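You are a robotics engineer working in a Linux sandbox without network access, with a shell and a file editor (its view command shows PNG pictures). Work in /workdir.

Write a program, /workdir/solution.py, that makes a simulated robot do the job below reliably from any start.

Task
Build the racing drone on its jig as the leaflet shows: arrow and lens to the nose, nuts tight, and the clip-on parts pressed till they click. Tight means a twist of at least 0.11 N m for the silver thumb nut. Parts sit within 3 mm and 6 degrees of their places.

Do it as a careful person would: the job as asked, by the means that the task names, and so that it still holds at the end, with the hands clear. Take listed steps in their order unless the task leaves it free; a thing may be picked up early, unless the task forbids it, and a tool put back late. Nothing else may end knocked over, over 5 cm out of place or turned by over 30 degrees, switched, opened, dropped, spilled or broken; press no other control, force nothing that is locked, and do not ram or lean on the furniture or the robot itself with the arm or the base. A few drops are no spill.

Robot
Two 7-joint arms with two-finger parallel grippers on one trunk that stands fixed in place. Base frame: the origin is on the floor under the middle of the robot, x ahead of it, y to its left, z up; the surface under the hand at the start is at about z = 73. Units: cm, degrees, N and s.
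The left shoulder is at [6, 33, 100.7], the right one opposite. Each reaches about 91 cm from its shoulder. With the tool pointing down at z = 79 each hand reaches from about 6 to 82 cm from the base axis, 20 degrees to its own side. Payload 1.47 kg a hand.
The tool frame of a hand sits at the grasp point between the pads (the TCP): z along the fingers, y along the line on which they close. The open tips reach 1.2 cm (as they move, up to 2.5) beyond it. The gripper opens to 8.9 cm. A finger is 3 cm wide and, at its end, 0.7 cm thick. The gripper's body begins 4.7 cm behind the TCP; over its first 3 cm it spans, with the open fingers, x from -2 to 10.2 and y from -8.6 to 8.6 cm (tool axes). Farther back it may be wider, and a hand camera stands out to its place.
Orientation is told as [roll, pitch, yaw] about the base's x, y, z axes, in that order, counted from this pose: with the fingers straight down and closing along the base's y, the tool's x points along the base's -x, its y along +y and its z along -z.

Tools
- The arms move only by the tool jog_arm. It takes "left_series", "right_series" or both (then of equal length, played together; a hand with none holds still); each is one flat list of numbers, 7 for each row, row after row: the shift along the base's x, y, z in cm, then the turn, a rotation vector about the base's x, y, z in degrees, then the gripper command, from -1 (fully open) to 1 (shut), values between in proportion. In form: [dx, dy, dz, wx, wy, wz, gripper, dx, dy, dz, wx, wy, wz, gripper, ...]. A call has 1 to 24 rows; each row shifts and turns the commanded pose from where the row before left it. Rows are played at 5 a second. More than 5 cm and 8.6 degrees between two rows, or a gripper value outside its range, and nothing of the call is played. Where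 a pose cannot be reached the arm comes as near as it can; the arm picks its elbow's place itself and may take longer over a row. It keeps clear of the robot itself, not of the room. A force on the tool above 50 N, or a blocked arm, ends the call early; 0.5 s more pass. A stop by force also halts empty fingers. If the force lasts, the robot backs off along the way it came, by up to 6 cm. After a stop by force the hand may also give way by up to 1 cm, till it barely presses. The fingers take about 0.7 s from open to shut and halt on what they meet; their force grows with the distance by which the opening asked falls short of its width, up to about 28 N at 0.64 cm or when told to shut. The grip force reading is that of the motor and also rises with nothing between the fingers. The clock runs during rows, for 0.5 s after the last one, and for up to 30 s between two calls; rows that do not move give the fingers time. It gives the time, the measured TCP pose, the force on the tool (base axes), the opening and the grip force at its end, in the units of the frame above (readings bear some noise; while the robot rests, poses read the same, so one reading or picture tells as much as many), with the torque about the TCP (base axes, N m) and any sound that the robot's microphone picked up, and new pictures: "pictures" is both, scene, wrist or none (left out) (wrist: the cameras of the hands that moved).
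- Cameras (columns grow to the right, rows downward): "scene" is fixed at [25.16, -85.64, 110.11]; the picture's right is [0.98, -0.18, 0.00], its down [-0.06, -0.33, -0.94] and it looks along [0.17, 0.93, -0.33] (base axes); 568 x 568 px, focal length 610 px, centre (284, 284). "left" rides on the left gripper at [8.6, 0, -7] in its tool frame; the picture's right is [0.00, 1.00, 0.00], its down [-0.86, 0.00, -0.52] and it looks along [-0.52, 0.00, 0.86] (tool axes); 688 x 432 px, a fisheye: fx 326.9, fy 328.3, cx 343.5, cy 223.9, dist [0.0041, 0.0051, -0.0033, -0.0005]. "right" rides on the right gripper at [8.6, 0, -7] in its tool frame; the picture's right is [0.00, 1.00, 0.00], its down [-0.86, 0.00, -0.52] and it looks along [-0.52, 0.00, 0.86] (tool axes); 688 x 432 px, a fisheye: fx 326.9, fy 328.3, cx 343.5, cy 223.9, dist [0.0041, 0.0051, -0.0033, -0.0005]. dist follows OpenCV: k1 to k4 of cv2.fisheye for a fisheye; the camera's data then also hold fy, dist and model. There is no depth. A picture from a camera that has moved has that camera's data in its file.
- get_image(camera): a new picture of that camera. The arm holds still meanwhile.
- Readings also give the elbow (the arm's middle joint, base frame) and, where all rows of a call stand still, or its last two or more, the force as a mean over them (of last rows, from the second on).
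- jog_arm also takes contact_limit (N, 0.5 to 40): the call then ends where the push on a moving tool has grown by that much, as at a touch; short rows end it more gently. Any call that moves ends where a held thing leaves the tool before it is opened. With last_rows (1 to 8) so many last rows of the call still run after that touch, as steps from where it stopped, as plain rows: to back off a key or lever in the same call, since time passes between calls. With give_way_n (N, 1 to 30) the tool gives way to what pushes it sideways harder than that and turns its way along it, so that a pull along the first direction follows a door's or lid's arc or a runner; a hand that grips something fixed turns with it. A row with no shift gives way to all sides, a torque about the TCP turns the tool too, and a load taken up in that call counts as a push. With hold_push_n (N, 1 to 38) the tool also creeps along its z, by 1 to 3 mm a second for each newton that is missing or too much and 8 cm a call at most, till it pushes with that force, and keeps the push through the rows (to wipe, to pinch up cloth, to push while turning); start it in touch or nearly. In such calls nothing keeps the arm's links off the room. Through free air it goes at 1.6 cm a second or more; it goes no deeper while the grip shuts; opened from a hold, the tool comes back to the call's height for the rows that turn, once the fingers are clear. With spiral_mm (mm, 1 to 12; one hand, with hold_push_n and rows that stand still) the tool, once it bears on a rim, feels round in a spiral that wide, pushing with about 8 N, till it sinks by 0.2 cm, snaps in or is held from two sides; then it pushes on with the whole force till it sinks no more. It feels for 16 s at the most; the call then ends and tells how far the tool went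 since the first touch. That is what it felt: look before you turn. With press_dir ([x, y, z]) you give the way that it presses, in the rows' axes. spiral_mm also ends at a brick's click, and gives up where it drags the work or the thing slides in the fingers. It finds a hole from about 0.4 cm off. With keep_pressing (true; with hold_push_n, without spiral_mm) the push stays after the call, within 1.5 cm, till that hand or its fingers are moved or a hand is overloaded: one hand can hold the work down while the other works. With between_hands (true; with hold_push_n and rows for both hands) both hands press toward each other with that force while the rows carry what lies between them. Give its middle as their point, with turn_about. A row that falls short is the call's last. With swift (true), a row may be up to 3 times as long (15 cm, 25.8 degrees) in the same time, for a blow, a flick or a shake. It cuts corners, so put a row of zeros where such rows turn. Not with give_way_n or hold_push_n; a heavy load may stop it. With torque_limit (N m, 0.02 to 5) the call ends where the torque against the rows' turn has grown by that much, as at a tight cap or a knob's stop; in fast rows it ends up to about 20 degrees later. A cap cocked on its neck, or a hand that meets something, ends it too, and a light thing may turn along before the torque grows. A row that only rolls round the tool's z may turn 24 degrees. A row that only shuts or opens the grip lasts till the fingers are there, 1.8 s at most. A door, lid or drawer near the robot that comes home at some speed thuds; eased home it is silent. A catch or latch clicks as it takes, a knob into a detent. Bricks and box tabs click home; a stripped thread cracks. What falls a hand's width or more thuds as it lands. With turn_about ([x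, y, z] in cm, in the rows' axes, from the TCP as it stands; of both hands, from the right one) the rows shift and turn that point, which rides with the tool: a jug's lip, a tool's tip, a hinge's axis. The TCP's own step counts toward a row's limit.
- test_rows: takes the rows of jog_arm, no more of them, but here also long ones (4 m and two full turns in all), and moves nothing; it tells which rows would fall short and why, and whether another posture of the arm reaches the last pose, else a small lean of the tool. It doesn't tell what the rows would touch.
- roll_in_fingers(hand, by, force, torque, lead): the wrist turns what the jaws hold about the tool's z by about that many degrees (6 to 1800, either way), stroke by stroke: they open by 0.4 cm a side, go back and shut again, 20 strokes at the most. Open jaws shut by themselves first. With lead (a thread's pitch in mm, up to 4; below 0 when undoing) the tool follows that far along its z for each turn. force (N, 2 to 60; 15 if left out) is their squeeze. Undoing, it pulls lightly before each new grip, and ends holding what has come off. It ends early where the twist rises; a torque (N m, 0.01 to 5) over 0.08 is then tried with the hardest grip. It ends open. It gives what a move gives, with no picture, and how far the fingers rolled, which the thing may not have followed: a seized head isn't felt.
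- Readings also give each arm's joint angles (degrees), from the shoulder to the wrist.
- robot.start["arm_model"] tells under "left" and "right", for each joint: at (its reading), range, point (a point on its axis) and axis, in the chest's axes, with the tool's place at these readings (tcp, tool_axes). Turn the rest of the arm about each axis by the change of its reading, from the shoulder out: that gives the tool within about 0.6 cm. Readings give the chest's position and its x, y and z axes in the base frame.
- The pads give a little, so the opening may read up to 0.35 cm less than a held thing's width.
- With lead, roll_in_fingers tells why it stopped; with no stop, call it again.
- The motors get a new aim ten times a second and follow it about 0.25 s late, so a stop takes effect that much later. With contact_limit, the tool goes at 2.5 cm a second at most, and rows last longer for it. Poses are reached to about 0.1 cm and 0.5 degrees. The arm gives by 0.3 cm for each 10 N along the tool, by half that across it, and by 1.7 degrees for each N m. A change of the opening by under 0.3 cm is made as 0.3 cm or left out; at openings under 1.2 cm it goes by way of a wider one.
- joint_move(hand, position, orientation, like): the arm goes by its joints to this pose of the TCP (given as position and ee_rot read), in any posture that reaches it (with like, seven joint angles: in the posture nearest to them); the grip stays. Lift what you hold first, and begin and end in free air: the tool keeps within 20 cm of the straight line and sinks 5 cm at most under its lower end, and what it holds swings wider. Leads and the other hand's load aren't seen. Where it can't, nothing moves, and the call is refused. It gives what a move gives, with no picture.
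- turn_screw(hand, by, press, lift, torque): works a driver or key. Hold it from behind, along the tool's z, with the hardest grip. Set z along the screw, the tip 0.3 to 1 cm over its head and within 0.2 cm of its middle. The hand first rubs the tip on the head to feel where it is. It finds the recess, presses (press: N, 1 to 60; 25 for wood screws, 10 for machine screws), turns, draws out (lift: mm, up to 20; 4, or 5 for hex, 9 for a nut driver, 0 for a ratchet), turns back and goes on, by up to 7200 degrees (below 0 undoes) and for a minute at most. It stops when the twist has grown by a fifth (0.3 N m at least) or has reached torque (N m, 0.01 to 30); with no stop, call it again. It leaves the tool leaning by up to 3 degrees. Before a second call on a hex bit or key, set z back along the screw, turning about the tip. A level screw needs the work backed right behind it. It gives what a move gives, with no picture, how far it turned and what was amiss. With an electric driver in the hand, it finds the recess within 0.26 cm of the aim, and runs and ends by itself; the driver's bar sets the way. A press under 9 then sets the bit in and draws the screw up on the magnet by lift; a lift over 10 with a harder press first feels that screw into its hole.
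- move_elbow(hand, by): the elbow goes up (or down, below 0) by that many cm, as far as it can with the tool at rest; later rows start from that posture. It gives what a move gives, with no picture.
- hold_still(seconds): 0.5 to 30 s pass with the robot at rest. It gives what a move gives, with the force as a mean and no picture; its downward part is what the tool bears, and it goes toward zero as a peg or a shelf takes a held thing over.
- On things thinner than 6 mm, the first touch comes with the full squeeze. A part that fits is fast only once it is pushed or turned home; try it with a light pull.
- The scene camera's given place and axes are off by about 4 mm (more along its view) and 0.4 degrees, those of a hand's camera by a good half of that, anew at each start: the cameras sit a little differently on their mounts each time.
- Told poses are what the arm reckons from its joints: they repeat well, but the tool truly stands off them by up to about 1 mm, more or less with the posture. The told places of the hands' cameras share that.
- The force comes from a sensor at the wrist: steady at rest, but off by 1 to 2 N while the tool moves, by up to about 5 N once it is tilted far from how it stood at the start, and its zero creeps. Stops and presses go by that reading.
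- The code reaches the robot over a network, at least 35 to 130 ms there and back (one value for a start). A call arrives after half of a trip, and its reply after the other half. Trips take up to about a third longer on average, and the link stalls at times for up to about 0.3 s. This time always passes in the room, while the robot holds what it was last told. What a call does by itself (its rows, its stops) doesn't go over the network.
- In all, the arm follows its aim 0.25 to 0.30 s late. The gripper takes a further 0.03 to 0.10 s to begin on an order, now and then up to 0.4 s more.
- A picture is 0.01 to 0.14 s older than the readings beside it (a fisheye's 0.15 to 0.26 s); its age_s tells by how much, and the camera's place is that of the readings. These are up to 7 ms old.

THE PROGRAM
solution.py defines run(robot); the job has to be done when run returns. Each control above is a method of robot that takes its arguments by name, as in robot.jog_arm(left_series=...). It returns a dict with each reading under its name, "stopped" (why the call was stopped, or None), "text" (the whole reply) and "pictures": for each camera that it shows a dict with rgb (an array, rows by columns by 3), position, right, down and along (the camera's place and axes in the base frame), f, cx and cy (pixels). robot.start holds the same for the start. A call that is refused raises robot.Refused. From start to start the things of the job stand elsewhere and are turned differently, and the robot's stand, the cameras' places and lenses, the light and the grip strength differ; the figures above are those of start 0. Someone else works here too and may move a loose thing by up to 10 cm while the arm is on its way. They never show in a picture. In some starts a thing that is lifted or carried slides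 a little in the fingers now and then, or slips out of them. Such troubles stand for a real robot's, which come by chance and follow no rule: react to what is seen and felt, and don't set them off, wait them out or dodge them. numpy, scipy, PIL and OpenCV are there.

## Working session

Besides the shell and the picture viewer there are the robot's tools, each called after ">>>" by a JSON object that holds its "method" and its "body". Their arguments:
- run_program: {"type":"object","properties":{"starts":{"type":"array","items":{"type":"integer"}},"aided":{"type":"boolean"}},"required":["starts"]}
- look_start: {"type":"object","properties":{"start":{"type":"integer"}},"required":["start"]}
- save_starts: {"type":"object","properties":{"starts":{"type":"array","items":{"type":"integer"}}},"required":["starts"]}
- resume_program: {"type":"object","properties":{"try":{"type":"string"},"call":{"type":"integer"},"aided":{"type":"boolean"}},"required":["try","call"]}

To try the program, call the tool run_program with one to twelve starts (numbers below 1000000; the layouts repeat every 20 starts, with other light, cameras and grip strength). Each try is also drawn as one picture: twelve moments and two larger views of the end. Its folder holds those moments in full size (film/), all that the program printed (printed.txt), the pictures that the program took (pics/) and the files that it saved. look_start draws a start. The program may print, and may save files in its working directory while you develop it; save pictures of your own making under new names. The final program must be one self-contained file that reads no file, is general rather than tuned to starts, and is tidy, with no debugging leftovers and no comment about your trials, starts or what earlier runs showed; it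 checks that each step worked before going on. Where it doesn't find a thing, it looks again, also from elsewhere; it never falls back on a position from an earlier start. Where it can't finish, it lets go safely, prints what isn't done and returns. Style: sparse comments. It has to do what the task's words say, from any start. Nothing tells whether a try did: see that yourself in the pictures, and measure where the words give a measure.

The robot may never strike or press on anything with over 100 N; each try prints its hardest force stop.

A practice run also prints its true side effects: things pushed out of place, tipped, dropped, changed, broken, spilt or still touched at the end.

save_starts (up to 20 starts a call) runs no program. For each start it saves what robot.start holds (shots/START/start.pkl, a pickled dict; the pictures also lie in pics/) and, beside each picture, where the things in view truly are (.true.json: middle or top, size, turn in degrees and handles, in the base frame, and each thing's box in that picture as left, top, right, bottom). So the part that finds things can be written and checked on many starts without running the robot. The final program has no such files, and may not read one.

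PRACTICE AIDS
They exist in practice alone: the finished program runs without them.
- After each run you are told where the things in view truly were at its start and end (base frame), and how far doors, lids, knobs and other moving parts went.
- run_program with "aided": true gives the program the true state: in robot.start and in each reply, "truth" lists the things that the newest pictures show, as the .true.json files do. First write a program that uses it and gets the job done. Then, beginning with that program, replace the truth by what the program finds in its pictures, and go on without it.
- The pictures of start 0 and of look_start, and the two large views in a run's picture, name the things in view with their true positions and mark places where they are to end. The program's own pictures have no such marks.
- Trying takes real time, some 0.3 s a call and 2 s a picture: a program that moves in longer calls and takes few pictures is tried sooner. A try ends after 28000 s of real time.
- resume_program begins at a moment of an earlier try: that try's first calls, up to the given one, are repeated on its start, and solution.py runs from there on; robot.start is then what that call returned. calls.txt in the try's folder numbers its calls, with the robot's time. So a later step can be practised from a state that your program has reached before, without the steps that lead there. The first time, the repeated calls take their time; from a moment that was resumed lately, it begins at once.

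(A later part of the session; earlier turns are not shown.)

```bash
cd /workdir && cat src/a_core.py src/b_parts.py
```

```text
"""Builds the racing drone on its jig. Units: cm, degrees, N."""

from collections import Counter
from functools import lru_cache

import cv2
import numpy as np
from scipy import ndimage
from scipy.optimize import least_squares
from scipy.spatial.transform import Rotation

X, Y, Z = np.eye(3)
DOWN = np.diag([-1.0, 1.0, -1.0])
CAMERA = np.array([8.6, 0.0, -7.0])
SIGHT = np.array([-0.5173, 0.0, 0.8558])
WIDEST = 8.88


# ---------------------------------------------------------------- geometry

def rot(vector):
    return Rotation.from_rotvec(np.asarray(vector, float), degrees=True).as_matrix()


def rotvec(matrix):
    return Rotation.from_matrix(matrix).as_rotvec(degrees=True)


def pose(place=(0, 0, 0), turn=None):
    """A 4x4 pose; turn is a matrix, or an angle about z."""
    T = np.eye(4)
    T[:3, 3] = place
    if turn is not None:
        T[:3, :3] = rot(Z * turn) if np.isscalar(turn) else turn
    return T


def frame_of(place, axes):
    return pose(place, Rotation.from_matrix(np.array(axes, float).T).as_matrix())


def inv(T):
    return pose(-T[:3, :3].T @ T[:3, 3], T[:3, :3].T)


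def carry(T, points):
    return np.asarray(points, float) @ T[:3, :3].T + T[:3, 3]


def shifted(T, by):
    return pose(T[:3, 3] + by, T[:3, :3])


def nudged(T, d):
    return T @ pose(d[:3], rot(d[3:6]))


def offset(A, B):
    """The six numbers that nudge A into B."""
    D = inv(A) @ B
    return np.r_[D[:3, 3], rotvec(D[:3, :3])]


def yaw_of(T):
    return float(np.degrees(np.arctan2(T[1, 0] - T[0, 1], T[0, 0] + T[1, 1])))


def tilt_of(T):
    return float(np.degrees(np.arccos(np.clip(T[2, 2], -1, 1))))


def wrap(angle, period=360.0):
    return (angle + period / 2) % period - period / 2


def heading(angle):
    return np.array([np.cos(np.radians(angle)), np.sin(np.radians(angle)), 0.0])


def norm(v):
    return float(np.linalg.norm(v))


def unit(v):
    return v / (np.linalg.norm(v, axis=-1, keepdims=True) + 1e-12)


def tool(yaw, pitch=0.0):
    """Tool axes; at yaw 0 the camera is on the robot's side and looks ahead."""
    return rot(Z * yaw) @ rot(Y * pitch) @ DOWN


def tip_reach(gap):
    """How far the finger tips reach beyond the TCP at this opening."""
    return float(np.sqrt(5.5 ** 2 - (3.5465 - (WIDEST - gap) / 2) ** 2) - 3.02)


def rectangle(x0, x1, y0, y1):
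    return np.array([[x1, y0], [x1, y1], [x0, y1], [x0, y0]], float)


def circle(radius, x=0.0, y=0.0, sides=24):
    a = (np.arange(sides) + 0.5) * 2 * np.pi / sides
    return np.c_[x + radius * 1.004 * np.cos(a), y + radius * 1.004 * np.sin(a)]


def rounded(corners, radius):
    corners = np.asarray(corners, float)
    out = []
    for a, b, c in zip(np.roll(corners, 1, 0), corners, np.roll(corners, -1, 0)):
        u, v = unit(a - b), unit(c - b)
        half = np.arccos(np.clip(u @ v, -1, 1)) / 2
        cut = min(radius / np.tan(half), 0.49 * norm(a - b), 0.49 * norm(c - b))
        w = np.sin(half)
        for s in np.linspace(0, 1, 4):
            k = np.array([(1 - s) ** 2, 2 * s * (1 - s) * w, s * s])
            out.append(k @ [b + u * cut, b, b + v * cut] / k.sum())
    return np.array(out)


def mirrored(quarter):
    """A full outline from its first quadrant, listed anticlockwise."""
    q = np.asarray(quarter, float)
    return np.vstack([q, q[::-1] * [-1, 1], -q, q[::-1] * [1, -1]])


CORNERS = [(1, 1), (-1, 1), (-1, -1), (1, -1)]


class Shape:
    """Sampled edges of a rigid thing, and convex solids that hide what lies behind them."""

    def __init__(self, spacing=0.12):
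        self.spacing = spacing
        self.rows, self.solids = [], []
        self._edges = self._cloud = None

    def edge(self, a, b, face1, face2, tone, crease=False):
        n = max(1, int(round(norm(b - a) / self.spacing)))
        share = norm(b - a) / n / self.spacing
        for s in (np.arange(n) + 0.5) / n:
            self.rows.append(np.r_[a + s * (b - a), unit(b - a), face1, face2, TONES.index(tone), crease, share])

    def prism(self, outline, z0, z1, tone, edges='tbv', solid=True, frame=np.eye(4)):
        """edges: t, b, v are the top, bottom and upright ones where they bound the picture of the body;
        c adds the top's rim where a side shows below it."""
        outline = np.asarray(outline, float)
        low, high = (carry(frame, np.c_[outline, np.full(len(outline), z)]) for z in (z0, z1))
        up = frame[:3, 2]
        sides = unit(np.cross(np.roll(low, -1, 0) - low, up))
        for i in range(len(outline)):
            j = (i + 1) % len(outline)
            if 't' in edges:
                self.edge(high[i], high[j], up, sides[i], tone)
            if 'c' in edges:
                self.edge(high[i], high[j], up, sides[i], 'any', True)
            if 'b' in edges:
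                self.edge(low[i], low[j], -up, sides[i], tone)
            if 'v' in edges and np.cross(sides[i - 1], sides[i]) @ up > 0:
                self.edge(low[i], high[i], sides[i - 1], sides[i], tone)
        if solid:
            normals = np.vstack([sides, up, -up])
            corners = np.vstack([low, high])
            self.solids.append((normals, (corners @ normals.T).max(0), corners))
        return self

    def block(self, outline, z0, z1, frame=np.eye(4)):
        return self.prism(outline, z0, z1, None, '', True, frame)

    def mark(self, outline, z, tone, frame=np.eye(4)):
        """A flat patch, or the mouth of a hole, on a face that looks along z."""
        p = carry(frame, np.c_[outline, np.full(len(outline), z)])
        up = frame[:3, 2]
        for a, b in zip(p, np.roll(p, -1, 0)):
            self.edge(a, b, up, unit(np.cross(b - a, up)), tone, 2)
        return self

    def add(self, other, T=np.eye(4), edges=True):
        R = T[:3, :3]
        if edges and other.rows:
            e = other.edges.copy()
            e[:, :12] = (e[:, :12].reshape(-1, 4, 3) @ R.T).reshape(-1, 12)
            e[:, :3] += T[:3, 3]
            self.rows += list(e)
        for normals, limits, corners in other.solids:
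            self.solids.append((normals @ R.T, limits + normals @ R.T @ T[:3, 3], carry(T, corners)))
        return self

    @property
    def edges(self):
        if self._edges is None or len(self._edges) != len(self.rows):
            self._edges = np.array(self.rows)
        return self._edges

    @property
    def corners(self):
        return np.vstack([s[2] for s in self.solids])

    def hides(self, points, eye, grow=-0.02):
        """Which of the points are hidden from the eye."""
        hidden = np.zeros(len(points), bool)
        way = eye - points
        for normals, limits, _ in self.solids:
            room = limits + grow - points @ normals.T
            rate = way @ normals.T
            t = room / np.where(np.abs(rate) < 1e-9, 1e-9, rate)
            enter = np.where(rate < 0, t, 0).max(1)
            leave = np.where(rate >= 0, t, 1).min(1)
            hidden |= enter < leave
        return hidden

    @property
    def cloud(self):
        """Points along the solids' edges, about half a centimetre apart."""
        if self._cloud is None:
            points = []
            for _, _, corners in self.solids:
                low, high = np.split(corners, 2)
                for a, b in zip(np.vstack([low, high, low]), np.vstack([np.roll(low, 1, 0), np.roll(high, 1, 0), high])):
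                    points.append(np.linspace(a, b, int(min(norm(b - a) / 0.5, 12)) + 2))
            points = np.vstack(points)
            self._cloud = points[np.unique(np.rint(points / 0.15), axis=0, return_index=True)[1]]
        return self._cloud

    def clearance(self, points):
        """About how far each point is from the solids; below 0 inside them."""
        out = np.full(len(points), 99.0)
        for normals, limits, _ in self.solids:
            out = np.minimum(out, (points @ normals.T - limits).max(1))
        return out


# ---------------------------------------------------------------- pictures

# What sets a body off from its surroundings, as weights on log R, G, B.
CONTRASTS = {
    'dark': (-0.33, -0.34, -0.33), 'bright': (0.33, 0.34, 0.33), 'any': (0.33, 0.34, 0.33),
    'orange': (1.0, -0.3, -0.7), 'yellow': (0.5, 0.5, -1.0), 'green': (-0.5, 1.0, -0.5),
    'red': (1.0, -0.7, -0.3), 'blue': (-1.0, 0.0, 1.0), 'purple': (0.4, -1.0, 0.6), 'grey': (-3.0, 0.0, 3.0),
}
TONES = list(CONTRASTS)
WEIGHTS = np.array(list(CONTRASTS.values()), np.float32)


def sample(image, uv):
    flat = np.ascontiguousarray(uv, np.float32).reshape(-1, 2)
    count = len(flat)
    flat = np.pad(flat, ((0, -count % 512), (0, 0))).reshape(-1, 512, 2)
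    out = cv2.remap(image, flat, None, cv2.INTER_LINEAR, borderMode=cv2.BORDER_REPLICATE)
    return out.reshape((-1,) + image.shape[2:])[:count].reshape(uv.shape[:-1] + image.shape[2:])


class View:
    """A hand camera's picture, with the tool's pose and the opening when it was taken."""

    def __init__(self, picture, hand):
        self.rgb = np.asarray(picture['rgb'], np.float32)
        self.focal = np.array([picture['f'], picture['fy']], float)
        self.centre = np.array([picture['cx'], picture['cy']], float)
        self.bend = np.asarray(picture['dist'], float)
        self.hand, self.tcp, self.gap, self.maps = hand, hand.T, hand.gap, None
        self.logs = np.log(cv2.GaussianBlur(self.rgb, (0, 0), 0.6) + 14)

    @property
    def cam(self):
        return self.tcp @ self.hand.mount

    @property
    def eye(self):
        return self.cam[:3, 3]

    def pixels(self, points):
        p = (np.asarray(points, float) - self.eye) @ self.cam[:3, :3]
        r = np.hypot(p[..., 0], p[..., 1]) + 1e-12
        t = np.arctan2(r, p[..., 2])
        k, s = self.bend, np.minimum(t * t, 2.0)
        bent = t * (1 + s * (k[0] + s * (k[1] + s * (k[2] + s * k[3]))))
        return self.centre + self.focal * p[..., :2] * (bent / r)[..., None]

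    def rays(self, uv):
        q = (np.asarray(uv, float) - self.centre) / self.focal
        bent = np.linalg.norm(q, axis=-1) + 1e-12
        k, t = self.bend, bent
        for _ in range(4):
            s = t * t
            t = bent / (1 + s * (k[0] + s * (k[1] + s * (k[2] + s * k[3]))))
        return np.concatenate([q * (np.sin(t) / bent)[..., None], np.cos(t)[..., None]], -1) @ self.cam[:3, :3].T

    def shows(self, uv, border=4):
        h, w = self.rgb.shape[:2]
        return ((uv > border) & (uv < [w - 1 - border, h - 1 - border])).all(-1) & (
            np.linalg.norm(uv - self.centre, axis=-1) < 325)

    def colours(self, points):
        return sample(self.rgb, self.pixels(points))


class Outline:
    """The edges of a shape that one view can show, and how they move in it with the shape's pose."""

    def __init__(self, view, shape, T, screens=(), most=700):
        self.view, self.T = view, T
        e = shape.edges
        eye = carry(inv(T), view.eye)
        sight = unit(eye - e[:, :3])
        f1, f2 = (sight * e[:, 6:9]).sum(1), (sight * e[:, 9:12]).sum(1)
        e = e[np.choose(e[:, 13].astype(int), [f1 * f2 < 0, (f1 > 0.15) & (f2 > 0.25), f1 > 0.2])]
        e = e[view.shows(view.pixels(carry(T, e[:, :3])))]
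        e = e[~shape.hides(e[:, :3], eye)]
        for screen, where, grow in screens:
            local = inv(where)
            e = e[~screen.hides(carry(local @ T, e[:, :3]), carry(local, view.eye), grow)]
        if len(e) > most:
            e = e[np.linspace(0, len(e) - 1, most).astype(int)]
        self.points, self.tone, self.share = e[:, :3], e[:, 12].astype(int), e[:, 14]
        self.tangent = e[:, 3:6]
        self.outward = np.where(e[:, 13:14] == 2, e[:, 9:12], e[:, 6:9] + e[:, 9:12])
        self.place(T)

    def place(self, T):
        self.T = T
        self.uv = self.view.pixels(carry(T, self.points))
        step = np.stack([self.view.pixels(carry(T, self.points + 0.01 * a)) - self.uv for a in (X, Y, Z)], -1) / 0.01
        along = unit(np.einsum('nij,nj->ni', step, self.tangent))
        self.normal = np.c_[along[:, 1], -along[:, 0]]
        self.normal *= np.sign(np.einsum('ni,nij,nj->n', self.normal, step, self.outward) + 1e-9)[:, None]
        self.motion = np.concatenate([step, np.radians(np.cross(self.points[:, None], step))], -1)
        self.slope = np.einsum('ni,nij->nj', self.normal, self.motion)

    def contrast(self, uv, width):
        step = self.normal * width
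        d = ((sample(self.view.logs, uv - step) - sample(self.view.logs, uv + step)) * WEIGHTS[self.tone]).sum(-1)
        return np.where(self.tone == TONES.index('any'), np.abs(d), d)

    def scores(self, nudges, width):
        """How well the edges match the picture after each of these small changes of pose."""
        pick = np.einsum('nij,kj->kni', self.motion, nudges) + self.uv
        return (np.tanh(np.maximum(self.contrast(pick, width), -0.1) / 0.45) * self.share).sum(1)

    def measure(self, reach):
        """How far outside each model edge the picture's edge lies (pixels), and how much that counts."""
        steps = np.arange(-reach, reach + 0.01, 0.5)
        c = self.contrast(self.uv + steps[:, None, None] * self.normal, 1.0)
        peak = np.zeros_like(c, bool)
        peak[1:-1] = (c[1:-1] >= c[:-2]) & (c[1:-1] > c[2:])
        worth = np.where(peak, c, 0) * np.exp(-0.5 * (steps[:, None] / (0.7 * reach)) ** 2)
        best = worth.argmax(0)
        every = np.arange(len(best))
        strength = np.where(worth[best, every] > 0, c[best, every], 0)
        near = np.arange(-2, 2.01, 0.5)
        rgb = sample(self.view.rgb, self.uv + (steps[best] + near[:, None])[..., None] * self.normal)
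        change = rgb[-2:].mean(0) - rgb[:2].mean(0)
        rise = np.maximum((np.diff(rgb, axis=0) * change).sum(-1), 0) ** 2
        fine = (rise * (near[1:, None] - 0.25)).sum(0) / (rise.sum(0) + 1e-9)
        return steps[best] + fine, np.clip((strength - 0.05) / 0.25, 0, 1) * self.share


def search(outlines, spans, width):
    """The best change of pose on a grid; spans holds (reach, step) for each of its six numbers."""
    axes = [np.arange(-round(r / s), round(r / s) + 1) * s if r else [0.0] for r, s in spans]
    grid = np.stack(np.meshgrid(*axes, indexing='ij'), -1).reshape(-1, 6)
    total = np.concatenate([sum(o.scores(part, width) for o in outlines)
                            for part in np.array_split(grid, len(grid) // 1500 + 1)])
    reach = np.array([r or 1.0 for r, _ in spans])
    return grid[(total * (1 - 0.03 * ((grid / reach) ** 2).sum(1))).argmax()]


def flat(reach, turn):
    return [reach, reach, 0, 0, 0, turn]


class Fit:
    """The pose at which a shape's edges match the views, near a guess that is good to about sigma."""

    def __init__(self, shape, views, guess, sigma, screens=lambda view: (), start=None, reaches=(4, 3, 2.5, 2, 2, 2)):
        T = guess if start is None else start
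        weight = np.r_[1 / np.asarray(sigma, float) ** 2, 1 / 0.3 ** 2]
        swell = 0.0
        self.T, self.support, self.count, self.cov = T, 0.0, 0, np.diag(np.square(sigma))
        for turn, reach in enumerate(reaches):
            if turn % 3 == 0:
                self.outlines = [o for o in (Outline(v, shape, T, screens(v)) for v in views) if len(o.points)]
                if not self.outlines:
                    return
            for o in self.outlines:
                o.place(T)
            gaps, worth = np.hstack([o.measure(reach) for o in self.outlines])
            A = np.vstack([np.c_[o.slope, o.tone != TONES.index('any')] for o in self.outlines])
            prior = np.r_[offset(T, guess), 0]
            d = np.r_[np.zeros(6), swell]
            for _ in range(5):
                w = worth / (1 + ((gaps - A @ d) / (0.3 * reach)) ** 2) ** 2 * 0.6
                H = A.T @ (A * w[:, None]) + np.diag(weight)
                d = np.linalg.solve(H, A.T @ (w * gaps) + weight * prior)
            T, swell = nudged(T, d), d[6]
        share = np.hstack([o.share for o in self.outlines])
        self.T, self.count, self.swell = T, float(share.sum()), swell
        self.misses, self.worth = gaps - A @ d, worth
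        self.support = float((np.minimum(2 * worth, share) * (np.abs(self.misses) < 1.0)).sum() / self.count)
        self.cov = np.linalg.inv(H)[:6, :6]


# ---------------------------------------------------------------- the kit
# Each part's origin is at its underside, with x towards the nose.

POST, PIN, MOTOR = 2.7, 1.525, 7.46
PLATE_TOP, POST_TIP, PIN_TIP, SHAFT_TIP = 1.667, 6.8, 4.55, 3.1
NOSE_SOCKET, TAIL_SOCKET, SOCKET_DEPTH = 5.8, -5.82, 0.52


def square(half):
    return rectangle(-half, half, -half, half)


def corner_patch(a, b, inner, outer):
    return rectangle(*sorted((a * inner, a * outer)), *sorted((b * inner, b * outer)))


def walls(shape, x, a, b, thick, z0, z1):
    for r in (rectangle(x - a - thick, x - a, -b, b), rectangle(x + a, x + a + thick, -b, b),
              rectangle(x - a - thick, x + a + thick, b, b + thick),
              rectangle(x - a - thick, x + a + thick, -b - thick, -b)):
        shape.block(r, z0, z1)


def jig_shape():
    s = Shape(0.2).prism(rounded(square(9.92), 0.9), 0, 0.38, 'grey', 'tb')
    for a, b in CORNERS:
        s.prism(circle(1.07, a * 7.99, b * 7.99), 0.38, PLATE_TOP, 'dark')
        s.mark(circle(0.11, a * 2.5, b * 9.0, 8), 0.585, 'dark')
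        s.block(circle(0.3, a * POST, b * POST, 6), PLATE_TOP, POST_TIP)
        s.block(circle(0.2, a * PIN, b * PIN, 6), PLATE_TOP, PIN_TIP)
        s.block(rectangle(*sorted((a * 4.6, a * 6.9)), *sorted((b * 2.0, b * 2.6))), 0.3, PLATE_TOP + 0.3)
    for a in (1, -1):
        s.block(rectangle(*sorted((a * 7.4, a * 8.1)), -1.55, 1.55), 0.3, PLATE_TOP + 0.3)
    plate = rounded(mirrored([[7.525, 2.02], [4.12, 2.02], [3.45, 3.49]]), 0.5)
    s.prism(plate, PLATE_TOP - 0.25, PLATE_TOP, 'dark', 't', False)
    s.block(square(3.33), PLATE_TOP - 0.25, PLATE_TOP).block(rectangle(-7.2, 7.2, -3.1, 3.1), 0.3, PLATE_TOP - 0.25)
    rim = PLATE_TOP + SOCKET_DEPTH
    for tone, x, a, b in (('orange', NOSE_SOCKET, 1.11, 1.4), ('green', TAIL_SOCKET, 1.0, 1.0)):
        s.prism(rectangle(x - a - 0.19, x + a + 0.19, -b - 0.19, b + 0.19), PLATE_TOP, rim, tone, 'tbv', False)
        s.prism(rectangle(x - a, x + a, -b, b)[::-1], PLATE_TOP, rim, tone, 'tb', False)
        walls(s, x, a, b, 0.19, PLATE_TOP, rim)
    return s


def arm_shape(colour):
    """The origin is the post hole, and x points to the motor."""
    outline = np.array([[-2.43, -0.65], [1.4, -0.74], [6.0, -0.6], [6.0, 0.6], [1.4, 0.74], [-2.43, 0.65]])
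    ends = rounded(outline, 0.35)
    s = Shape().prism(np.vstack([ends[:4], outline[1:5], ends[-4:]]), 0, 0.5, 'dark')
    s.rows = [row for row in s.rows if row[0] < 5.7]
    s.prism(circle(1.45, MOTOR), 0, 0.5, 'dark', 'b').block(circle(1.3, MOTOR, 0, 8), 0.5, 0.85)
    s.prism(circle(1.335, MOTOR), 0.85, 2.08, colour).block(circle(0.3, MOTOR, 0, 6), 2.08, SHAFT_TIP)
    s.prism(rectangle(3.15, 4.26, -0.45, 0.45), 0.5, 0.72, colour, 'tb')
    return s.mark(circle(0.28, 0, 0, 16), 0.5, 'any').mark(circle(0.2, -1.662, 0, 12), 0.5, 'any')


def clamp_shape():
    ear = np.array([[2.387, 1.2], [3.376, 2.02], [3.376, 3.2]])
    s = Shape().prism(rounded(mirrored(np.vstack([ear, ear[::-1, ::-1]])), 0.65), 0, 0.3, 'yellow', 'tbv', False)
    s.block(square(2.35), 0, 0.3)
    for a, b in CORNERS:
        s.block(corner_patch(a, b, 2.1, 3.25), 0, 0.3)
        s.mark(circle(0.28, a * POST, b * POST, 16), 0.3, 'any').mark(circle(0.2, a * PIN, b * PIN, 12), 0.3, 'any')
    return s


def board_shape(colour):
    s = Shape().prism(rounded(square(2.045), 0.3), 0.34, 0.5, colour)
    for a, b in CORNERS:
        s.prism(circle(0.425, a * PIN, b * PIN, 16), 0.5, 0.8, 'any' if colour == 'purple' else 'orange')
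        s.mark(circle(0.195, a * PIN, b * PIN, 12), 0.8, 'dark').block(circle(0.425, a * PIN, b * PIN, 8), 0, 0.34)
    if colour == 'purple':
        half = [[0.79, 0.83], [0.79, 0.32], [0.0, 0.32]]
        return s.mark([[1.82, 0]] + half + [[x, -y] for x, y in half[::-1]], 0.5, 'bright')
    return s.block(rectangle(-1.7, 1.7, -1.0, 1.0), 0.5, 0.8)


def pod_shape():
    s = Shape().prism(rounded(rectangle(-0.985, 0.985, -1.28, 1.28), 0.25), 0, 2.63, 'orange', 'tbvc')
    return s.prism(circle(0.655), 0.5, 1.88, 'dark', frame=pose((0, 0, 1.4), rot(Y * 75)))


def antenna_shape():
    s = Shape().prism(rounded(square(0.89), 0.25), 0, 1.9, 'green')
    return s.prism(circle(0.245, sides=12), 1.9, 4.23, 'dark', 'v').prism(circle(0.697), 4.23, 5.95, 'green')


def deck_shape():
    outline = rounded(mirrored([[4.185, 1.7], [3.39, 2.25], [3.39, 3.39], [2.07, 3.39], [1.16, 2.39]]), 0.3)
    s = Shape().prism(outline, 2.8, 3.07, 'dark', 'tbv', False)
    s.block(rectangle(-3.38, 3.38, -2.38, 2.38), 2.8, 3.07).block(rectangle(-4.15, 4.15, -1.7, 1.7), 2.8, 3.07)
    for a, b in CORNERS:
        s.block(corner_patch(a, b, 1.9, 3.35), 2.8, 3.07)
        s.prism(circle(0.455, a * POST, b * POST, 16), 0, 2.8, 'purple', 'bv')
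        s.mark(circle(0.285, a * POST, b * POST, 16), 3.07, 'dark')
    walls(s, 0, 3.76, 1.51, 0.25, 3.07, 3.35)
    return s.mark(rectangle(-3.755, 3.755, -1.505, 1.505), 3.35, 'any')


def nut_shape():
    s = Shape(0.08).prism(circle(0.87), 0.35, 1.3, 'any', 'tbvc').block(circle(0.5, sides=8), 0, 0.35)
    return s.mark(circle(0.252, sides=16), 1.3, 'dark')


def battery_shape():
    return Shape(0.16).prism(rounded(rectangle(-3.68, 3.68, -1.43, 1.43), 0.24), 0, 3.03, 'yellow', 'tbvc')


def propeller_shape(colour):
    s = Shape().prism(circle(0.69), 0, 1.1, colour, 'bv').prism(circle(0.665), 1.1, 1.38, 'any', 'tv')
    s.mark(circle(0.455), 1.6, 'any').block(circle(0.5, sides=8), 1.38, 1.6)
    span = [1.0, 2.0, 3.2, 4.5, 5.5, 6.28]
    low = np.c_[span, [0.25, 0.36, 0.52, 0.66, 0.84, 0.67], [0.33, 0.24, 0.21, 0.25, 0.3, 0.48]]
    high = np.c_[span, [-0.29, -0.52, -0.78, -0.89, -0.77, -0.31], [0.64, 0.72, 0.73, 0.69, 0.66, 0.61]]
    for angle in (0.0, 120.0, 240.0):
        blade = pose(turn=angle)
        rim = carry(blade, np.vstack([high, low[::-1]]))
        for a, b in zip(rim, rim[1:]):
            s.edge(a, b, Z, unit(np.cross(b - a, Z)), colour, 2)
        s.block([[0.7, -0.25], [3.6, -0.85], [6.25, -0.5], [6.25, 0.75], [0.7, 0.25]], 0.4, 0.6, blade)
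    return s


def ring(radius, z, count=8, x=0.0):
    return np.c_[circle(radius, x, 0, count), np.full(count, z)]


def dots(xs, ys, z):
    return np.array([(x, y, z) for x in xs for y in ys], float)


def spun(points, times):
    return np.vstack([carry(pose(turn=360.0 * k / times), points) for k in range(times)])


class Kind:
    """A sort of part. spots lists the colours it shows from above; a colour with - is one it doesn't show there."""

    def __init__(self, name, shape, period, spots, lies=np.eye(4)):
        self.name, self.shape, self.period, self.spots, self.lies = name, shape, period, spots, lies
        self.lying_shape = Shape().add(shape, lies)
        self.radius = float(np.linalg.norm(self.lying_shape.corners[:, :2], axis=1).max())


def arm_kind(colour):
    return Kind(colour + ' arm', arm_shape(colour), 360, [
        (colour, np.vstack([ring(1.05, 2, 8, MOTOR), dots([3.7], [0], 0.5)])),
        ('dark', dots([-2, -1, 0.7, 1.5, 2.3, 5], [-0.3, 0.3], 0.5)),
        ('-dark', np.vstack([dots([-1.5, 0.5, 2.5, 4], [-1.4, 1.4], 0.5), dots([-3.2], [-0.3, 0, 0.3], 0.5)]))])


def propeller_kind(colour):
    blade = dots([1.8, 2.6, 3.4, 4.2, 5.0, 5.7], [-0.2, 0.1], 0.5)
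    return Kind(colour + ' propeller', propeller_shape(colour), 120, [
        (colour, carry(pose(turn=angle), blade)) for angle in (0.0, 120.0, 240.0)] + [
        ('-' + colour, spun(np.vstack([dots([-2, -4], [0], 0.5), dots([4], [-1.6, 1.6], 0.5)]), 3))])


JIG = Kind('jig', jig_shape(), 360, [
    ('orange', np.vstack([dots([4.6, 7.0], [-1, 0, 1], 2), dots([5.3, 6.3], [-1.5, 1.5], 2)])),
    ('green', np.vstack([dots([-4.75, -6.9], [-0.6, 0.6], 2), dots([-5.3, -6.3], [-1.1, 1.1], 2)])),
    ('dark', dots([-3.5, -0.5, 0.5, 3.5], [-0.7, 0.7], 1.5)),
    ('pale', np.vstack([dots([-9, -5, 0, 5, 9], [-5.5, 5.5], 0.5), dots([-5, 0, 5], [-9, 9], 0.5)]))])
ARMS = {colour: arm_kind(colour) for colour in ('red', 'blue')}
PROPELLERS = {colour: propeller_kind(colour) for colour in ('red', 'blue')}
CLAMP = Kind('clamp plate', clamp_shape(), 90, [
    ('yellow', spun(dots([1, 2], [0, 2], 1.5), 4)), ('yellow', spun([[3.1, 2.4, 1.5], [2.4, 3.1, 1.5]], 4)),
    ('-yellow', spun([[3, 0.6, 1.5], [3, -0.6, 1.5], [3.9, 2.7, 1.5], [3.9, -2.7, 1.5]], 4))], pose((0, 0, 1.2)))
SPEED = Kind('speed board', board_shape('green'), 180, [
    ('green', dots([-0.7, 0, 0.7], [-1.25, 1.25], 0.5)), ('-plain', spun(dots([1.75], [-1.5, 0, 1.5], 0.5), 4)),
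    ('-green', dots([-1.2, 0, 1.2], [-0.5, 0.5], 1)), ('golden', dots([-PIN, PIN], [-PIN, PIN], 1)),
    ('plain', spun(dots([2.7], [-1.3, 1.3], 0.5), 4))])
FLIGHT = Kind('flight board', board_shape('purple'), 360, [
    ('purple', np.vstack([dots([-0.7, 0, 0.7], [-1.2, 1.2], 0.5), dots([1.7], [-0.75, 0.75], 0.5)])),
    ('-purple', dots([0.3, 0.7, 1.1], [0], 0.5)), ('-light', dots([-0.5, -0.8], [0], 0.5)),
    ('light', dots([0.4, 0.7, 1.0], [0], 0.5)), ('plain', spun(dots([2.7], [-1.3, 1.3], 0.5), 4))])
POD = Kind('camera pod', pod_shape(), 360, [
    ('orange', dots([-0.6, 0, 0.6], [-0.9, 0, 0.9], 2.5)), ('dark', dots([1.35, 1.6], [-0.25, 0.25], 2)),
    ('-orange', np.vstack([dots([-0.5, 0.5], [-2, 2], 1.5), dots([-1.8, 1.8], [-0.8, 0.8], 1.5)])),
    ('plain', ring(3.2, 0))])
ANTENNA = Kind('antenna', antenna_shape(), 360, [
    ('green', dots([-2.7, -2.1, -1.4], [-0.65, 0, 0.65], 1.5)), ('green', dots([1.6, 2.1, 2.6], [-0.35, 0.35], 1)),
    ('dark', dots([-0.5, 0, 0.5], [0], 1)),
    ('-green', np.vstack([dots([0], [-0.8, 0.8], 1), dots([1.7, 2.5], [-1, 1], 1), dots([-3.6, 3.6], [0], 1)])),
    ('plain', dots([-2, 0, 2], [-2.2, 2.2], 0))], pose((-3, 0, 0.92), rot(Y * 92)))
DECK = Kind('deck', deck_shape(), 180, [
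    ('dark', dots([-3.7, -2, 0, 2, 3.7], [-1.2, 1.2], 3)), ('dark', dots([-2.7, 2.7], [-2.2, 2.2, -3.1, 3.1], 3)),
    ('-dark', np.vstack([dots([-0.6, 0.6], [-3.2, 3.2], 3), dots([-2.7, 2.7], [-4.2, 4.2], 3)])),
    ('-dark', dots([-5, 5], [-2.5, 0, 2.5], 3))])
NUT = Kind('nut', nut_shape(), 1, [
    ('pit', dots([0], [0], 1.25)), ('pale', ring(0.6, 1.25)), ('plain', ring(1.9, 0)), ('-pale', ring(1.4, 1.25))])
BATTERY = Kind('battery', battery_shape(), 180, [
    ('yellow', dots([-3.2, -1.6, 0, 1.6, 3.2], [-1, 1], 3)), ('yellow', dots([-3.2, 0, 3.2], [-1, 1], 0)),
    ('-yellow', np.vstack([dots([-2.5, 0, 2.5], [-2.1, 2.1], z) for z in (0, 3)] + [dots([-4.4, 4.4], [0], 3)]))])


@lru_cache(maxsize=None)
def finger_shape(gap):
    """Both fingers with their links, in the tool's frame."""
    s = Shape()
    for side in (1, -1):
        finger = pose((0, side * gap / 2, tip_reach(gap) + 0.05), np.array([side * X, -Z, side * Y]).T)
        s.prism(rounded(rectangle(-1.52, 1.52, 0.16, 3.8), 0.3), 0, 0.21, 'dark', frame=finger)
        s.prism(rounded(rectangle(-1.57, 1.57, 0, 4.0), 0.45), 0.21, 0.68, 'dark', solid=False, frame=finger)
        s.block(rectangle(-1.55, 1.55, 0, 4.0), 0.21, 0.68, finger)
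        s.block(rectangle(-1.15, 1.15, 1.3, 4.5), 0.6, 1.25, finger)
        s.block(rectangle(-1.9, 1.9, 3.6, 8), 0.1, 3.5, finger)
    return s


def fingers(gap):
    return finger_shape(round(float(gap), 2))


BODY = Shape().block(rectangle(-3.8, 3.8, -6.5, 6.5), -18, -4.7).block(rectangle(-7, 0, -3.5, 3.5), -16, -8)
BODY.block(rectangle(0, 10.6, -1.8, 1.8), -15, -5.2).block(circle(6, sides=8), -34, -15)
```

```bash
cd /workdir && cat src/c_sight.py src/d_motion.py src/e_plan.py
```

```text
# ---------------------------------------------------------------- finding things

CHROMA = np.array([[2, -1, -1], [0, 3 ** 0.5, -3 ** 0.5]], np.float32).T / 6 ** 0.5
TABLE_TINT = np.array([0.094, 0.092], np.float32)
HUES = {'red': (5, 15), 'orange': (35, 8), 'yellow': (53, 7), 'golden': (48, 18), 'green': (125, 40),
        'blue': (-138, 26), 'purple': (-80, 22)}


def ramp(x, low, high):
    return np.clip((x - low) / (high - low), 0, 1)


def blurred(image, sigma):
    return cv2.GaussianBlur(image, (0, 0), sigma)


def unhidden(view):
    """The pixels that show neither the hand nor the lens's rim."""
    mask = np.zeros(view.rgb.shape[:2], np.uint8)
    cv2.circle(mask, tuple(int(c) for c in view.centre), 315, 1, -1)
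    mask[395:] = 0
    for _, _, corners in fingers(view.gap).solids:
        hull = cv2.convexHull(np.int32(view.pixels(carry(view.tcp, corners))))
        cv2.fillConvexPoly(mask, hull, 0)
    return cv2.erode(mask, np.ones((15, 15), np.uint8)).astype(np.float32)


def colour_maps(view, level):
    """For each named colour, how much each pixel looks like it, judged against the table around it."""
    seen = unhidden(view)
    image = np.dstack([view.logs.mean(-1), view.logs @ CHROMA])
    small = cv2.resize(image, None, fx=0.25, fy=0.25, interpolation=cv2.INTER_AREA)
    uv = np.dstack(np.meshgrid(np.arange(small.shape[1]), np.arange(small.shape[0]))) * 4 + 1.5
    rays = view.rays(uv)
    ground = view.eye + rays * ((level - view.eye[2]) / np.minimum(rays[..., 2:], -0.01))
    usable = (sample(seen, uv) > 0.9) & (np.abs(ground[..., :2] - [55, 5]) < [35, 62]).all(-1)
    usable = usable if usable.sum() > 300 else sample(seen, uv) > 0.9
    values = small[usable]
    values = values[values[:, 0] > np.percentile(values[:, 0], 85) - 0.5]
    votes = values[::len(values) // 300 + 1]
    alike = (np.abs(votes[:, None, 1:] - votes[:, 1:]).max(-1) < 0.025).sum(1)
    common = votes[alike > 0.2 * alike.max()]
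    warmth = common[:, 1:] @ TABLE_TINT
    table = np.median(common[warmth > np.percentile(warmth, 85) - 0.002], 0)
    local = np.broadcast_to(table, small.shape)
    for tolerance in ([0.45, 0.028, 0.028], [0.15, 0.025, 0.025]):
        weight = (usable & (np.abs(small - local) < tolerance).all(-1)).astype(np.float32)
        local = (blurred(small * weight[..., None], 12) + 0.01 * table) / (blurred(weight, 12) + 0.01)[..., None]
    image = image - cv2.resize(local, image.shape[1::-1])
    light, tint = image[..., 0], image[..., 1:] + TABLE_TINT
    strength, hue = np.linalg.norm(tint, axis=-1), np.degrees(np.arctan2(tint[..., 1], tint[..., 0]))
    maps = {name: ramp(strength, 0.17, 0.3) * ramp(np.abs(wrap(hue - mid)), width + 10, width)
            for name, (mid, width) in HUES.items()}
    smooth = blurred(image[..., 1:], 1.0)
    plain = ramp(np.linalg.norm(smooth, axis=-1), 0.11, 0.06)
    maps.update(dark=ramp(light, -0.5, -0.85) * ramp(strength, 0.45, 0.25), light=ramp(light, -0.5, -0.1),
                plain=plain * ramp(light, -0.9, -0.6), bare=plain * ramp(np.abs(light), 0.3, 0.18),
                pale=ramp(smooth @ TABLE_TINT / (TABLE_TINT @ TABLE_TINT), -0.15, -0.55) * ramp(light, -0.8, -0.5)
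                * ramp(strength, 0.3, 0.2), level=light, seen=seen)
    return {name: (m * seen).astype(np.float32) for name, m in maps.items()}


class Plan:
    """The colours of one or more views, laid out on the table's plane or on planes above it."""

    def __init__(self, views, level, middle, reach, cell):
        for view in views:
            view.maps = view.maps or colour_maps(view, level)
        self.views, self.level, self.cell = views, level, cell
        steps = np.arange(-int(reach / cell), int(reach / cell) + 1) * cell
        self.xy = np.stack(np.meshgrid(steps, steps, indexing='ij'), -1) + middle[:2]
        self.sources, self.layers = {}, {}

    def source(self, z):
        if z not in self.sources:
            points = np.dstack([self.xy, np.full(self.xy.shape[:2], self.level + z)])
            uvs = [view.pixels(points).astype(np.float32) for view in self.views]
            weights = np.ones((1, 1, 1), np.float32)
            if len(uvs) > 1:
                weights = np.float32([sample(view.maps['seen'], uv) * unit(view.eye - points)[..., 2] ** 12
                                      for view, uv in zip(self.views, uvs)])
                weights /= weights.sum(0) + 1e-4
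            self.sources[z] = list(zip(self.views, uvs, weights))
        return self.sources[z]

    def layer(self, colour, z=0.0):
        if (colour, z) not in self.layers:
            if colour[0] == '-':
                out = self.layer('seen', z) - self.layer(colour[1:], z)
            elif colour in ('pit', 'crease'):
                width, low, high = (0.9, 0.1, 0.45) if colour == 'pit' else (3.0, 0.05, 0.3)
                light = self.layer('level', z)
                depth = ndimage.grey_closing(light, int(width / self.cell) | 1) - light
                out = ramp(ndimage.maximum_filter(depth, int(0.2 / self.cell) | 1), low, high)
            else:
                out = sum(w * cv2.remap(view.maps[colour], uv, None, cv2.INTER_LINEAR)
                          for view, uv, w in self.source(z))
            self.layers[colour, z] = out
        return self.layers[colour, z]

    def match(self, spots, yaws, least):
        """The (score, pose) of each place where these spots show their colours."""
        pad = int(max(np.linalg.norm(points[:, :2], axis=1).max() for _, points in spots) / self.cell) + 2
        n = len(self.xy) - 2 * pad
        best, angles = np.zeros((2, n, n), np.float32)
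        for yaw in yaws:
            score = np.ones((n, n), np.float32)
            for colour, points in spots:
                total = np.zeros((n, n), np.float32)
                cells = np.rint(carry(pose(turn=yaw), points)[:, :2] / self.cell).astype(int) + pad
                for (i, j), z in zip(cells, points[:, 2]):
                    total += self.layer(colour, z)[i:i + n, j:j + n]
                score *= total / len(points)
            angles[score > best] = yaw
            best = np.maximum(best, score)
        xy, found = self.xy[pad:-pad, pad:-pad], []
        best += 0.02 * blurred(best, 1.5)
        while best.max() > least and len(found) < 15:
            cell = np.unravel_index(best.argmax(), best.shape)
            found.append((float(best[cell]), pose([*xy[cell], self.level], float(angles[cell]))))
            best[np.linalg.norm(xy - xy[cell], axis=-1) < 1.6] = 0
        return found

    def find(self, kind, least=0.2):
        return [Thing(kind, T @ kind.lies, score)
                for score, T in self.match(kind.spots, np.arange(0.0, kind.period, 7.5), least)]


class Thing:
    def __init__(self, kind, T, score=1.0):
        self.kind, self.T, self.score = kind, T, score
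        self.view, self.barred = None, set()

    @property
    def cloud(self):
        return carry(self.T, self.kind.shape.cloud)

    @property
    def lying(self):
        return self.T @ inv(self.kind.lies)

    @property
    def place(self):
        return self.lying[:3, 3]


def sightings(views, level, kinds):
    """Each thing that the views suggest, the likeliest first."""
    found = []
    for view in views:
        height = view.eye[2] - level
        plan = Plan([view], level, view.eye, height, 0.2)
        for thing in (thing for kind in kinds for thing in plan.find(kind)):
            thing.score *= 1 - 0.25 * norm(thing.place[:2] - view.eye[:2]) / height
            thing.view = view
            found.append(thing)
    return sorted(found, key=lambda thing: -thing.score)


class Table:
    """Where the table is bare, and where the leaflet stands, from views of all of it."""

    def __init__(self, views, level, jig):
        self.level = level
        self.update(views)
        labels, _ = ndimage.label(ndimage.binary_opening(self.bare, iterations=3))
        top = labels == 1 + np.argmax(np.bincount(labels.ravel(), minlength=2)[1:])
        self.rim = cv2.convexHull(np.float32(self.xy[top]))[:, 0]
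        self.leaflet = self.find_leaflet(Plan(views, level, carry(jig, [-22, 0, 0]), 45, 0.25), jig)

    def update(self, views):
        plan = Plan(views, self.level, np.array([58.0, 4.0]), 76, 0.4)
        self.xy, self.cell, self.bare = plan.xy, plan.cell, plan.layer('plain') > 0.5

    def vacate(self, thing):
        self.bare |= ndimage.binary_dilation(self.footprint([thing]), iterations=4)

    def space(self, things):
        """How far each cell is from the table's rim and from all that lies on it."""
        free = self.bare & self.within(self.xy, 1.0) & ~self.footprint(things)
        return ndimage.distance_transform_edt(free) * self.cell

    def find_leaflet(self, plan, jig):
        """Finds the shadow along the leaflet's foot, and takes the leaflet as a wedge that leans back from it."""
        along = np.arange(-20.5, 21, 1.0)
        spots = [('crease', dots([0], along, 0)), ('plain', dots([1.5, 2.5], along[::2], 0)),
                 ('-crease', dots([0], [-23.5, -22.5, 22.5, 23.5], 0)), ('-bare', dots([-3, -5, -7], along[::2], 0))]
        found = [T for _, T in plan.match(spots, yaw_of(jig) + np.arange(-30, 30.1, 1.0), 0.05)
                 if carry(inv(jig), T[:3, 3])[0] < -13]
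        foot, half = (found[0], 22.5) if found else (jig @ pose((-19, 0, 0)), 35)
        return Shape().block([[0.3, -1], [0.3, 0], [-13.5, 29], [-45, 29], [-45, -1]], -half, half,
                             foot @ pose(turn=rot(X * 90)))

    def within(self, xy, margin):
        sides = unit(np.roll(self.rim, -1, 0) - self.rim)
        inward = np.c_[-sides[:, 1], sides[:, 0]]
        return (xy @ inward.T - (self.rim * inward).sum(1) > margin).all(-1)

    def cells(self, points):
        return np.clip(np.rint((points[..., :2] - self.xy[0, 0]) / self.cell), 0, len(self.xy) - 1).astype(np.int32)

    def footprint(self, things):
        mask = np.zeros(self.bare.shape, np.uint8)
        for thing in things:
            for _, _, corners in thing.kind.shape.solids:
                cv2.fillConvexPoly(mask, cv2.convexHull(self.cells(carry(thing.T, corners))[:, ::-1].copy()), 1)
        return mask > 0

    def sort_out(self, found, wanted, taken):
        """Picks the wanted number of each kind, none of them on top of another."""
        things, mask = [], self.footprint(taken)
        for thing in found:
            if sum(t.kind is thing.kind for t in things) >= wanted.get(thing.kind, 0):
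                continue
            core = carry(thing.lying, thing.kind.spots[0][1])
            if (self.within(thing.place[:2], 0.5) and self.leaflet.clearance(thing.place[None])[0] > 0.5
                    and mask[tuple(self.cells(core).T)].mean() < 0.2):
                things.append(thing)
                mask |= ndimage.binary_dilation(self.footprint([thing]), iterations=2)
        return things


# ---------------------------------------------------------------- the robot

class Trouble(Exception):
    """A step didn't go as planned; the caller looks again and tries anew."""


class Dropped(Trouble):
    pass


def split_turn(T):
    """The tool's yaw, and the rotation vector by which it leans."""
    axis = np.cross(-Z, T[:3, 2])
    lean = unit(axis) * np.degrees(np.arctan2(norm(axis), -T[2, 2]))
    return yaw_of(rot(-lean) @ T[:3, :3] @ DOWN), lean


class Arm:
    """An arm's kinematics."""

    def __init__(self, start, side):
        model = start['arm_model'][side]
        chest = frame_of(start['chest position'], start['chest axes'])
        self.at, self.limits = np.array(model['at'], float), np.array(model['range'], float)
        self.points, self.axes = carry(chest, model['point']), unit(np.array(model['axis']) @ chest[:3, :3].T)
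        self.tcp = chest @ frame_of(model['tcp'], model['tool_axes'])
        self.shoulder = self.points[0]
        self.bases = np.array([carry(chest, start['arm_model'][s]['point'][0])[:2] for s in ('left', 'right')])

    def forward(self, joints):
        R, t = np.eye(3), np.zeros(3)
        points, axes = np.zeros((2, 7, 3))
        for i, turn in enumerate(rot(self.axes * (joints - self.at)[:, None])):
            points[i], axes[i] = R @ self.points[i] + t, R @ self.axes[i]
            R, t = R @ turn, t + R @ (self.points[i] - turn @ self.points[i])
        return pose(t, R) @ self.tcp, points, axes

    def bearing(self, T):
        return float(np.degrees(np.arctan2(*(T[:3, 3] - self.shoulder)[1::-1])))

    def distance(self, T):
        return norm((T[:3, 3] - self.shoulder)[:2])

    def twist(self, T):
        """How far the camera's side of the hand is turned away from straight outward."""
        return wrap(split_turn(T)[0] - 180 - self.bearing(T))

    def posture(self, T):
        """The joint angles, with the elbow straight above, that reach the pose; None if there are none."""
        joints = np.array([self.bearing(T) * np.sign(self.axes[0, 2]), 20, 0, 100, 0, 60,
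                           -self.twist(T) * np.sign(self.axes[6] @ self.tcp[:3, 2])])
        free = [0, 1, 3, 4, 5, 6]
        for _ in range(30):
            now, points, axes = self.forward(joints)
            miss = np.r_[T[:3, 3] - now[:3, 3], 20 * np.radians(rotvec(T[:3, :3] @ now[:3, :3].T))]
            if np.abs(miss).max() < 0.03:
                inside = (joints > self.limits[:, 0] + 6) & (joints < self.limits[:, 1] - 6)
                return joints if inside.all() else None
            J = np.vstack([np.cross(axes, now[:3, 3] - points).T, 20 * axes.T])[:, free]
            step = np.degrees(J.T @ np.linalg.solve(J @ J.T + 0.5 * np.eye(6), miss))
            joints[free] += step * min(1, 25 / np.abs(step).max())
        return None

    def reaches(self, T):
        wrist = carry(T, [[0, 0, 0], [0, 0, -27]])[:, None, :2]
        return (np.linalg.norm(wrist - self.bases, axis=-1).min() > 23 and abs(self.twist(T)) < 163
                and self.distance(T) < 88 and self.posture(shifted(T, heading(self.bearing(T)) * 1.5)) is not None)

    def path(self, start, goal):
        """Poses from start to goal, one for each row; the wrist turns the way that its range allows."""
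        (yaw, lean), (end_yaw, end_lean) = split_turn(start), split_turn(goal)
        turn = wrap(end_yaw - yaw)
        if abs(turn) > 20:
            turn = self.twist(goal) - self.twist(start) + wrap(self.bearing(goal) - self.bearing(start))
        shift = goal[:3, 3] - start[:3, 3]
        count = int(max(norm(shift) / 3.5, (abs(turn) + norm(end_lean - lean)) / 7.5)) + 1
        nearest = min(25, self.distance(start), self.distance(goal))
        poses = []
        for s in np.arange(1, count + 1) / count:
            T = pose(start[:3, 3] + s * shift, rot(lean + s * (end_lean - lean)) @ tool(yaw + s * turn))
            poses.append(shifted(T, heading(self.bearing(T)) * max(nearest - self.distance(T), 0)))
        return poses


class Hand(Arm):
    """An arm with its gripper and camera. aim is the commanded pose; load is the held part, in the tool's frame."""

    def __init__(self, robot, readings, side):
        super().__init__(robot.start, side)
        self.robot, self.readings, self.side = robot, readings, side
        self.aim, self.order = self.T, self.gap
        self.load, self.width, self.clicks = None, 0.0, 0
        picture = robot.start['pictures'][side]
        self.mount = inv(self.T) @ frame_of(picture['position'], [picture[k] for k in ('right', 'down', 'along')])

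    def read(self, name):
        return np.array(self.readings[f'{self.side}_{name}'], float)

    @property
    def T(self):
        turn = Rotation.from_euler('xyz', self.read('ee_rot'), degrees=True).as_matrix()
        return pose(self.read('position'), turn @ DOWN)

    @property
    def gap(self):
        return float(self.read('finger_gap'))

    def bulk(self, gap=None):
        """Points that bound the hand and its load, in the tool's frame."""
        parts = [fingers(self.gap if gap is None else gap).corners, BODY.cloud]
        return np.vstack(parts + ([carry(self.load.T, self.load.kind.shape.corners)] if self.load else []))

    def call(self, name, **arguments):
        reply = getattr(self.robot, name)(**arguments)
        self.readings.update(reply)
        self.clicks += any(sound in str(reply.get('heard')) for sound in ('snap', 'click'))
        return reply

    def series(self, poses):
        way = [self.aim] + poses
        grip = np.clip(1 - 2 * self.order / WIDEST, -1, 1)
        rows = [np.r_[b[:3, 3] - a[:3, 3], rotvec(b[:3, :3] @ a[:3, :3].T), grip] for a, b in zip(way, way[1:])]
        return {self.side + '_series': np.ravel(rows).tolist()}

    def can_follow(self, poses):
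        try:
            return 'fall short' not in self.robot.test_rows(**self.series(poses[::-1][::len(poses) // 24 + 1][::-1]))['text']
        except self.robot.Refused:
            return True

    def play(self, poses, **options):
        """Plays one row for each pose; tells whether they ran to their end."""
        for first in range(0, len(poses), 24):
            part = poses[first:first + 24]
            stopped = self.call('jog_arm', **self.series(part), **options)['stopped']
            self.aim = part[-1]
            if stopped or 'hold_push_n' in options:
                self.aim = shifted(self.aim, Z * (self.T[2, 3] - self.aim[2, 3]))
            miss = offset(self.aim, self.T)
            short = norm(miss[:3]) > 0.5 or norm(miss[3:]) > 3
            if short:
                self.aim = self.T
            if self.load and self.gap < 0.7 * self.width:
                self.load = None
                raise Dropped('the part left the fingers')
            if stopped or short:
                return False
        return True

    def follow(self, poses, rest=1, **options):
        return self.play(poses + poses[-1:] * rest, **options)

    def go(self, goal, **options):
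        return self.follow(self.path(self.aim, goal), **options)

    def settle(self, goal, point=np.zeros(3), within=0.07):
        """Goes to the goal, and corrects by halves until this point of the tool's frame is close."""
        for _ in range(4):
            if not self.go(goal, rest=2):
                return False
            miss = carry(goal, point) - carry(self.T, point)
            if norm(miss * [1, 1, 0.4]) < within and norm(offset(self.T, goal)[3:]) < 0.7:
                return True
            self.aim = nudged(self.aim, offset(self.aim, self.T) * (0.8 if norm(miss) > 0.2 else 0.5))
        return self.go(goal)

    def lower(self, depth, marks, limit):
        """Goes straight down until it touches, slowly near the marked depths; tells whether it touched."""
        poses, done = [], 0.0
        while done < depth:
            done = min(done + (0.13 if any(-0.6 < done - mark < 0.3 for mark in marks) else 0.45), depth)
            poses.append(shifted(self.aim, -Z * done))
        return not self.play(poses, contact_limit=limit)

    def press(self, force, **options):
        self.play([self.aim] * 12, hold_push_n=force, press_dir=[0, 0, -1], **options)
        if options:
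            self.aim = self.T

    def jump(self, goal):
        """Goes by the joints, which also brings the elbow back to its best place."""
        joints = self.posture(goal)
        angles = Rotation.from_matrix(goal[:3, :3] @ DOWN).as_euler('xyz', degrees=True)
        try:
            reply = self.call('joint_move', hand=self.side, position=goal[:3, 3].tolist(), orientation=angles.tolist(),
                              **({} if joints is None else {'like': joints.tolist()}))
        except self.robot.Refused:
            return False
        self.aim = self.T if reply['stopped'] else goal
        return not reply['stopped']

    def open(self, gap):
        self.order, self.load = min(gap, WIDEST), None
        self.play([self.aim] * 2)

    def shut(self):
        self.order = 0.0
        self.play([self.aim] * 2)

    def look(self):
        picture = self.robot.get_image(camera=self.side)['pictures'][self.side]
        return View(picture, self)


# ---------------------------------------------------------------- grips

class Grip:
    """A hold on a part: the finger tips are at (x, 0, z) of the frame in which it lies on the table."""

    def __init__(self, width, x, z, yaw, pitch=0.0, builds=True):
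        self.width, self.pitch, self.builds = width, pitch, builds
        axes = tool(yaw, pitch)
        tips = np.array([x, 0, z + 1.5 * abs(np.sin(np.radians(pitch)))])
        self.T = pose(tips - axes[:, 2] * tip_reach(width), axes)


def grips(width, x, z, yaws, steepest, builds=True):
    """Grips at these yaws, upright or leaning; those that lean by more than steepest only serve to fetch."""
    return [Grip(width, x, z, yaw, pitch, builds and abs(pitch) <= steepest)
            for yaw in yaws for pitch in (0, 10, -10, 20, -20, 32, -32)]


QUARTERS, EIGHTHS = (0, 90, 180, 270), range(0, 360, 45)
GRIPS = {
    CLAMP: grips(5.49, 0, 0.85, QUARTERS, 0), SPEED: grips(4.09, 0, 0.06, QUARTERS, 0),
    FLIGHT: grips(4.09, 0, 0.06, QUARTERS, 0), POD: grips(2.6, 0, 1.0, (0, 180), 10),
    DECK: grips(5.49, 0, 2.0, (0, 180), 0), NUT: grips(1.77, 0, 0.6, range(0, 360, 30), 0),
    BATTERY: grips(2.9, 0, 1.5, (0, 180), 10) + grips(7.38, 0, 1.5, (90, 270), 0, False),
    ANTENNA: grips(1.8, -2.0, 0.25, (0, 180), 0, False) + [Grip(1.45, 0.9, 0.2, 0, pitch) for pitch in (50, 56)]}
for _kind in ARMS.values():
    GRIPS[_kind] = (grips(1.47, 3.5, 0.08, [0], 10) + grips(1.47, 3.5, 0.08, [180], 0, False)
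                    + grips(2.7, MOTOR, 1.0, (45, 90, 135, 225, 270, 315), 0, False))
for _kind in PROPELLERS.values():
    GRIPS[_kind] = grips(1.36, 0, 0.82, range(0, 360, 30), 10)


def hand_clearance(T, gap, things):
    """How far the fingers, and how far the hand's body, stay from the things."""
    out = []
    for part in (fingers(gap), BODY):
        least = 9.0
        for thing in things:
            between = inv(T) @ thing.T
            if norm(between[:3, 3]) < thing.kind.radius + (14 if part is not BODY else 24):
                least = min(least, part.clearance(carry(between, thing.kind.shape.cloud)).min())
        out.append(least)
    return out


class Step:
    """One part's place, told in the frame of the jig or of the part that an earlier step, the host, put in.
    Above that place the part meets posts, pins or a rim at the entries, and a clip or thread at stop."""

    def __init__(self, kind, place, yaw, entries, stop=0.0, clips=False, host=None):
        self.kind, self.stop, self.clips, self.host, self.part = kind, stop, clips, host, None
        self.entries = [z - place[2] for z in entries]
        period = 30 if kind is NUT or kind in PROPELLERS.values() else 90 if kind is ANTENNA else kind.period
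        self.goals = [pose(place, yaw + float(angle)) for angle in range(0, 360, period)]


def leaflet_steps():
    colours, both = ('blue', 'red') * 2, (POST_TIP, PIN_TIP)
    stack, rim = PLATE_TOP + 0.9, PLATE_TOP + SOCKET_DEPTH
    arms = [Step(ARMS[colours[k]], (a * POST, b * POST, PLATE_TOP + 0.03), 45 + 90 * k, both)
            for k, (a, b) in enumerate(CORNERS)]
    deck = Step(DECK, (0, 0, stack), 0, [POST_TIP, POST_TIP - 2.8])
    return arms + [
        Step(CLAMP, (0, 0, stack - 0.3), 0, both),
        Step(SPEED, (0, 0, stack), 0, [PIN_TIP]),
        Step(FLIGHT, (0, 0, stack + 0.8), 0, [PIN_TIP]),
        Step(ANTENNA, (TAIL_SOCKET, 0, PLATE_TOP + 0.03), 0, [rim], 0.17, True),
        Step(POD, (NOSE_SOCKET, 0, PLATE_TOP + 0.03), 0, [rim], 0.15, True),
        deck,
        *(Step(NUT, (a * POST, b * POST, stack + 3.05), 0, [POST_TIP], 0.52) for a, b in CORNERS),
        Step(BATTERY, (0, 0, 3.05), 0, [3.45], 0.18, True, deck),
        *(Step(PROPELLERS[colour], (MOTOR, 0, 2.1), 0, [SHAFT_TIP], 0.2, True, arm)
          for colour, arm in zip(colours, arms))]
```

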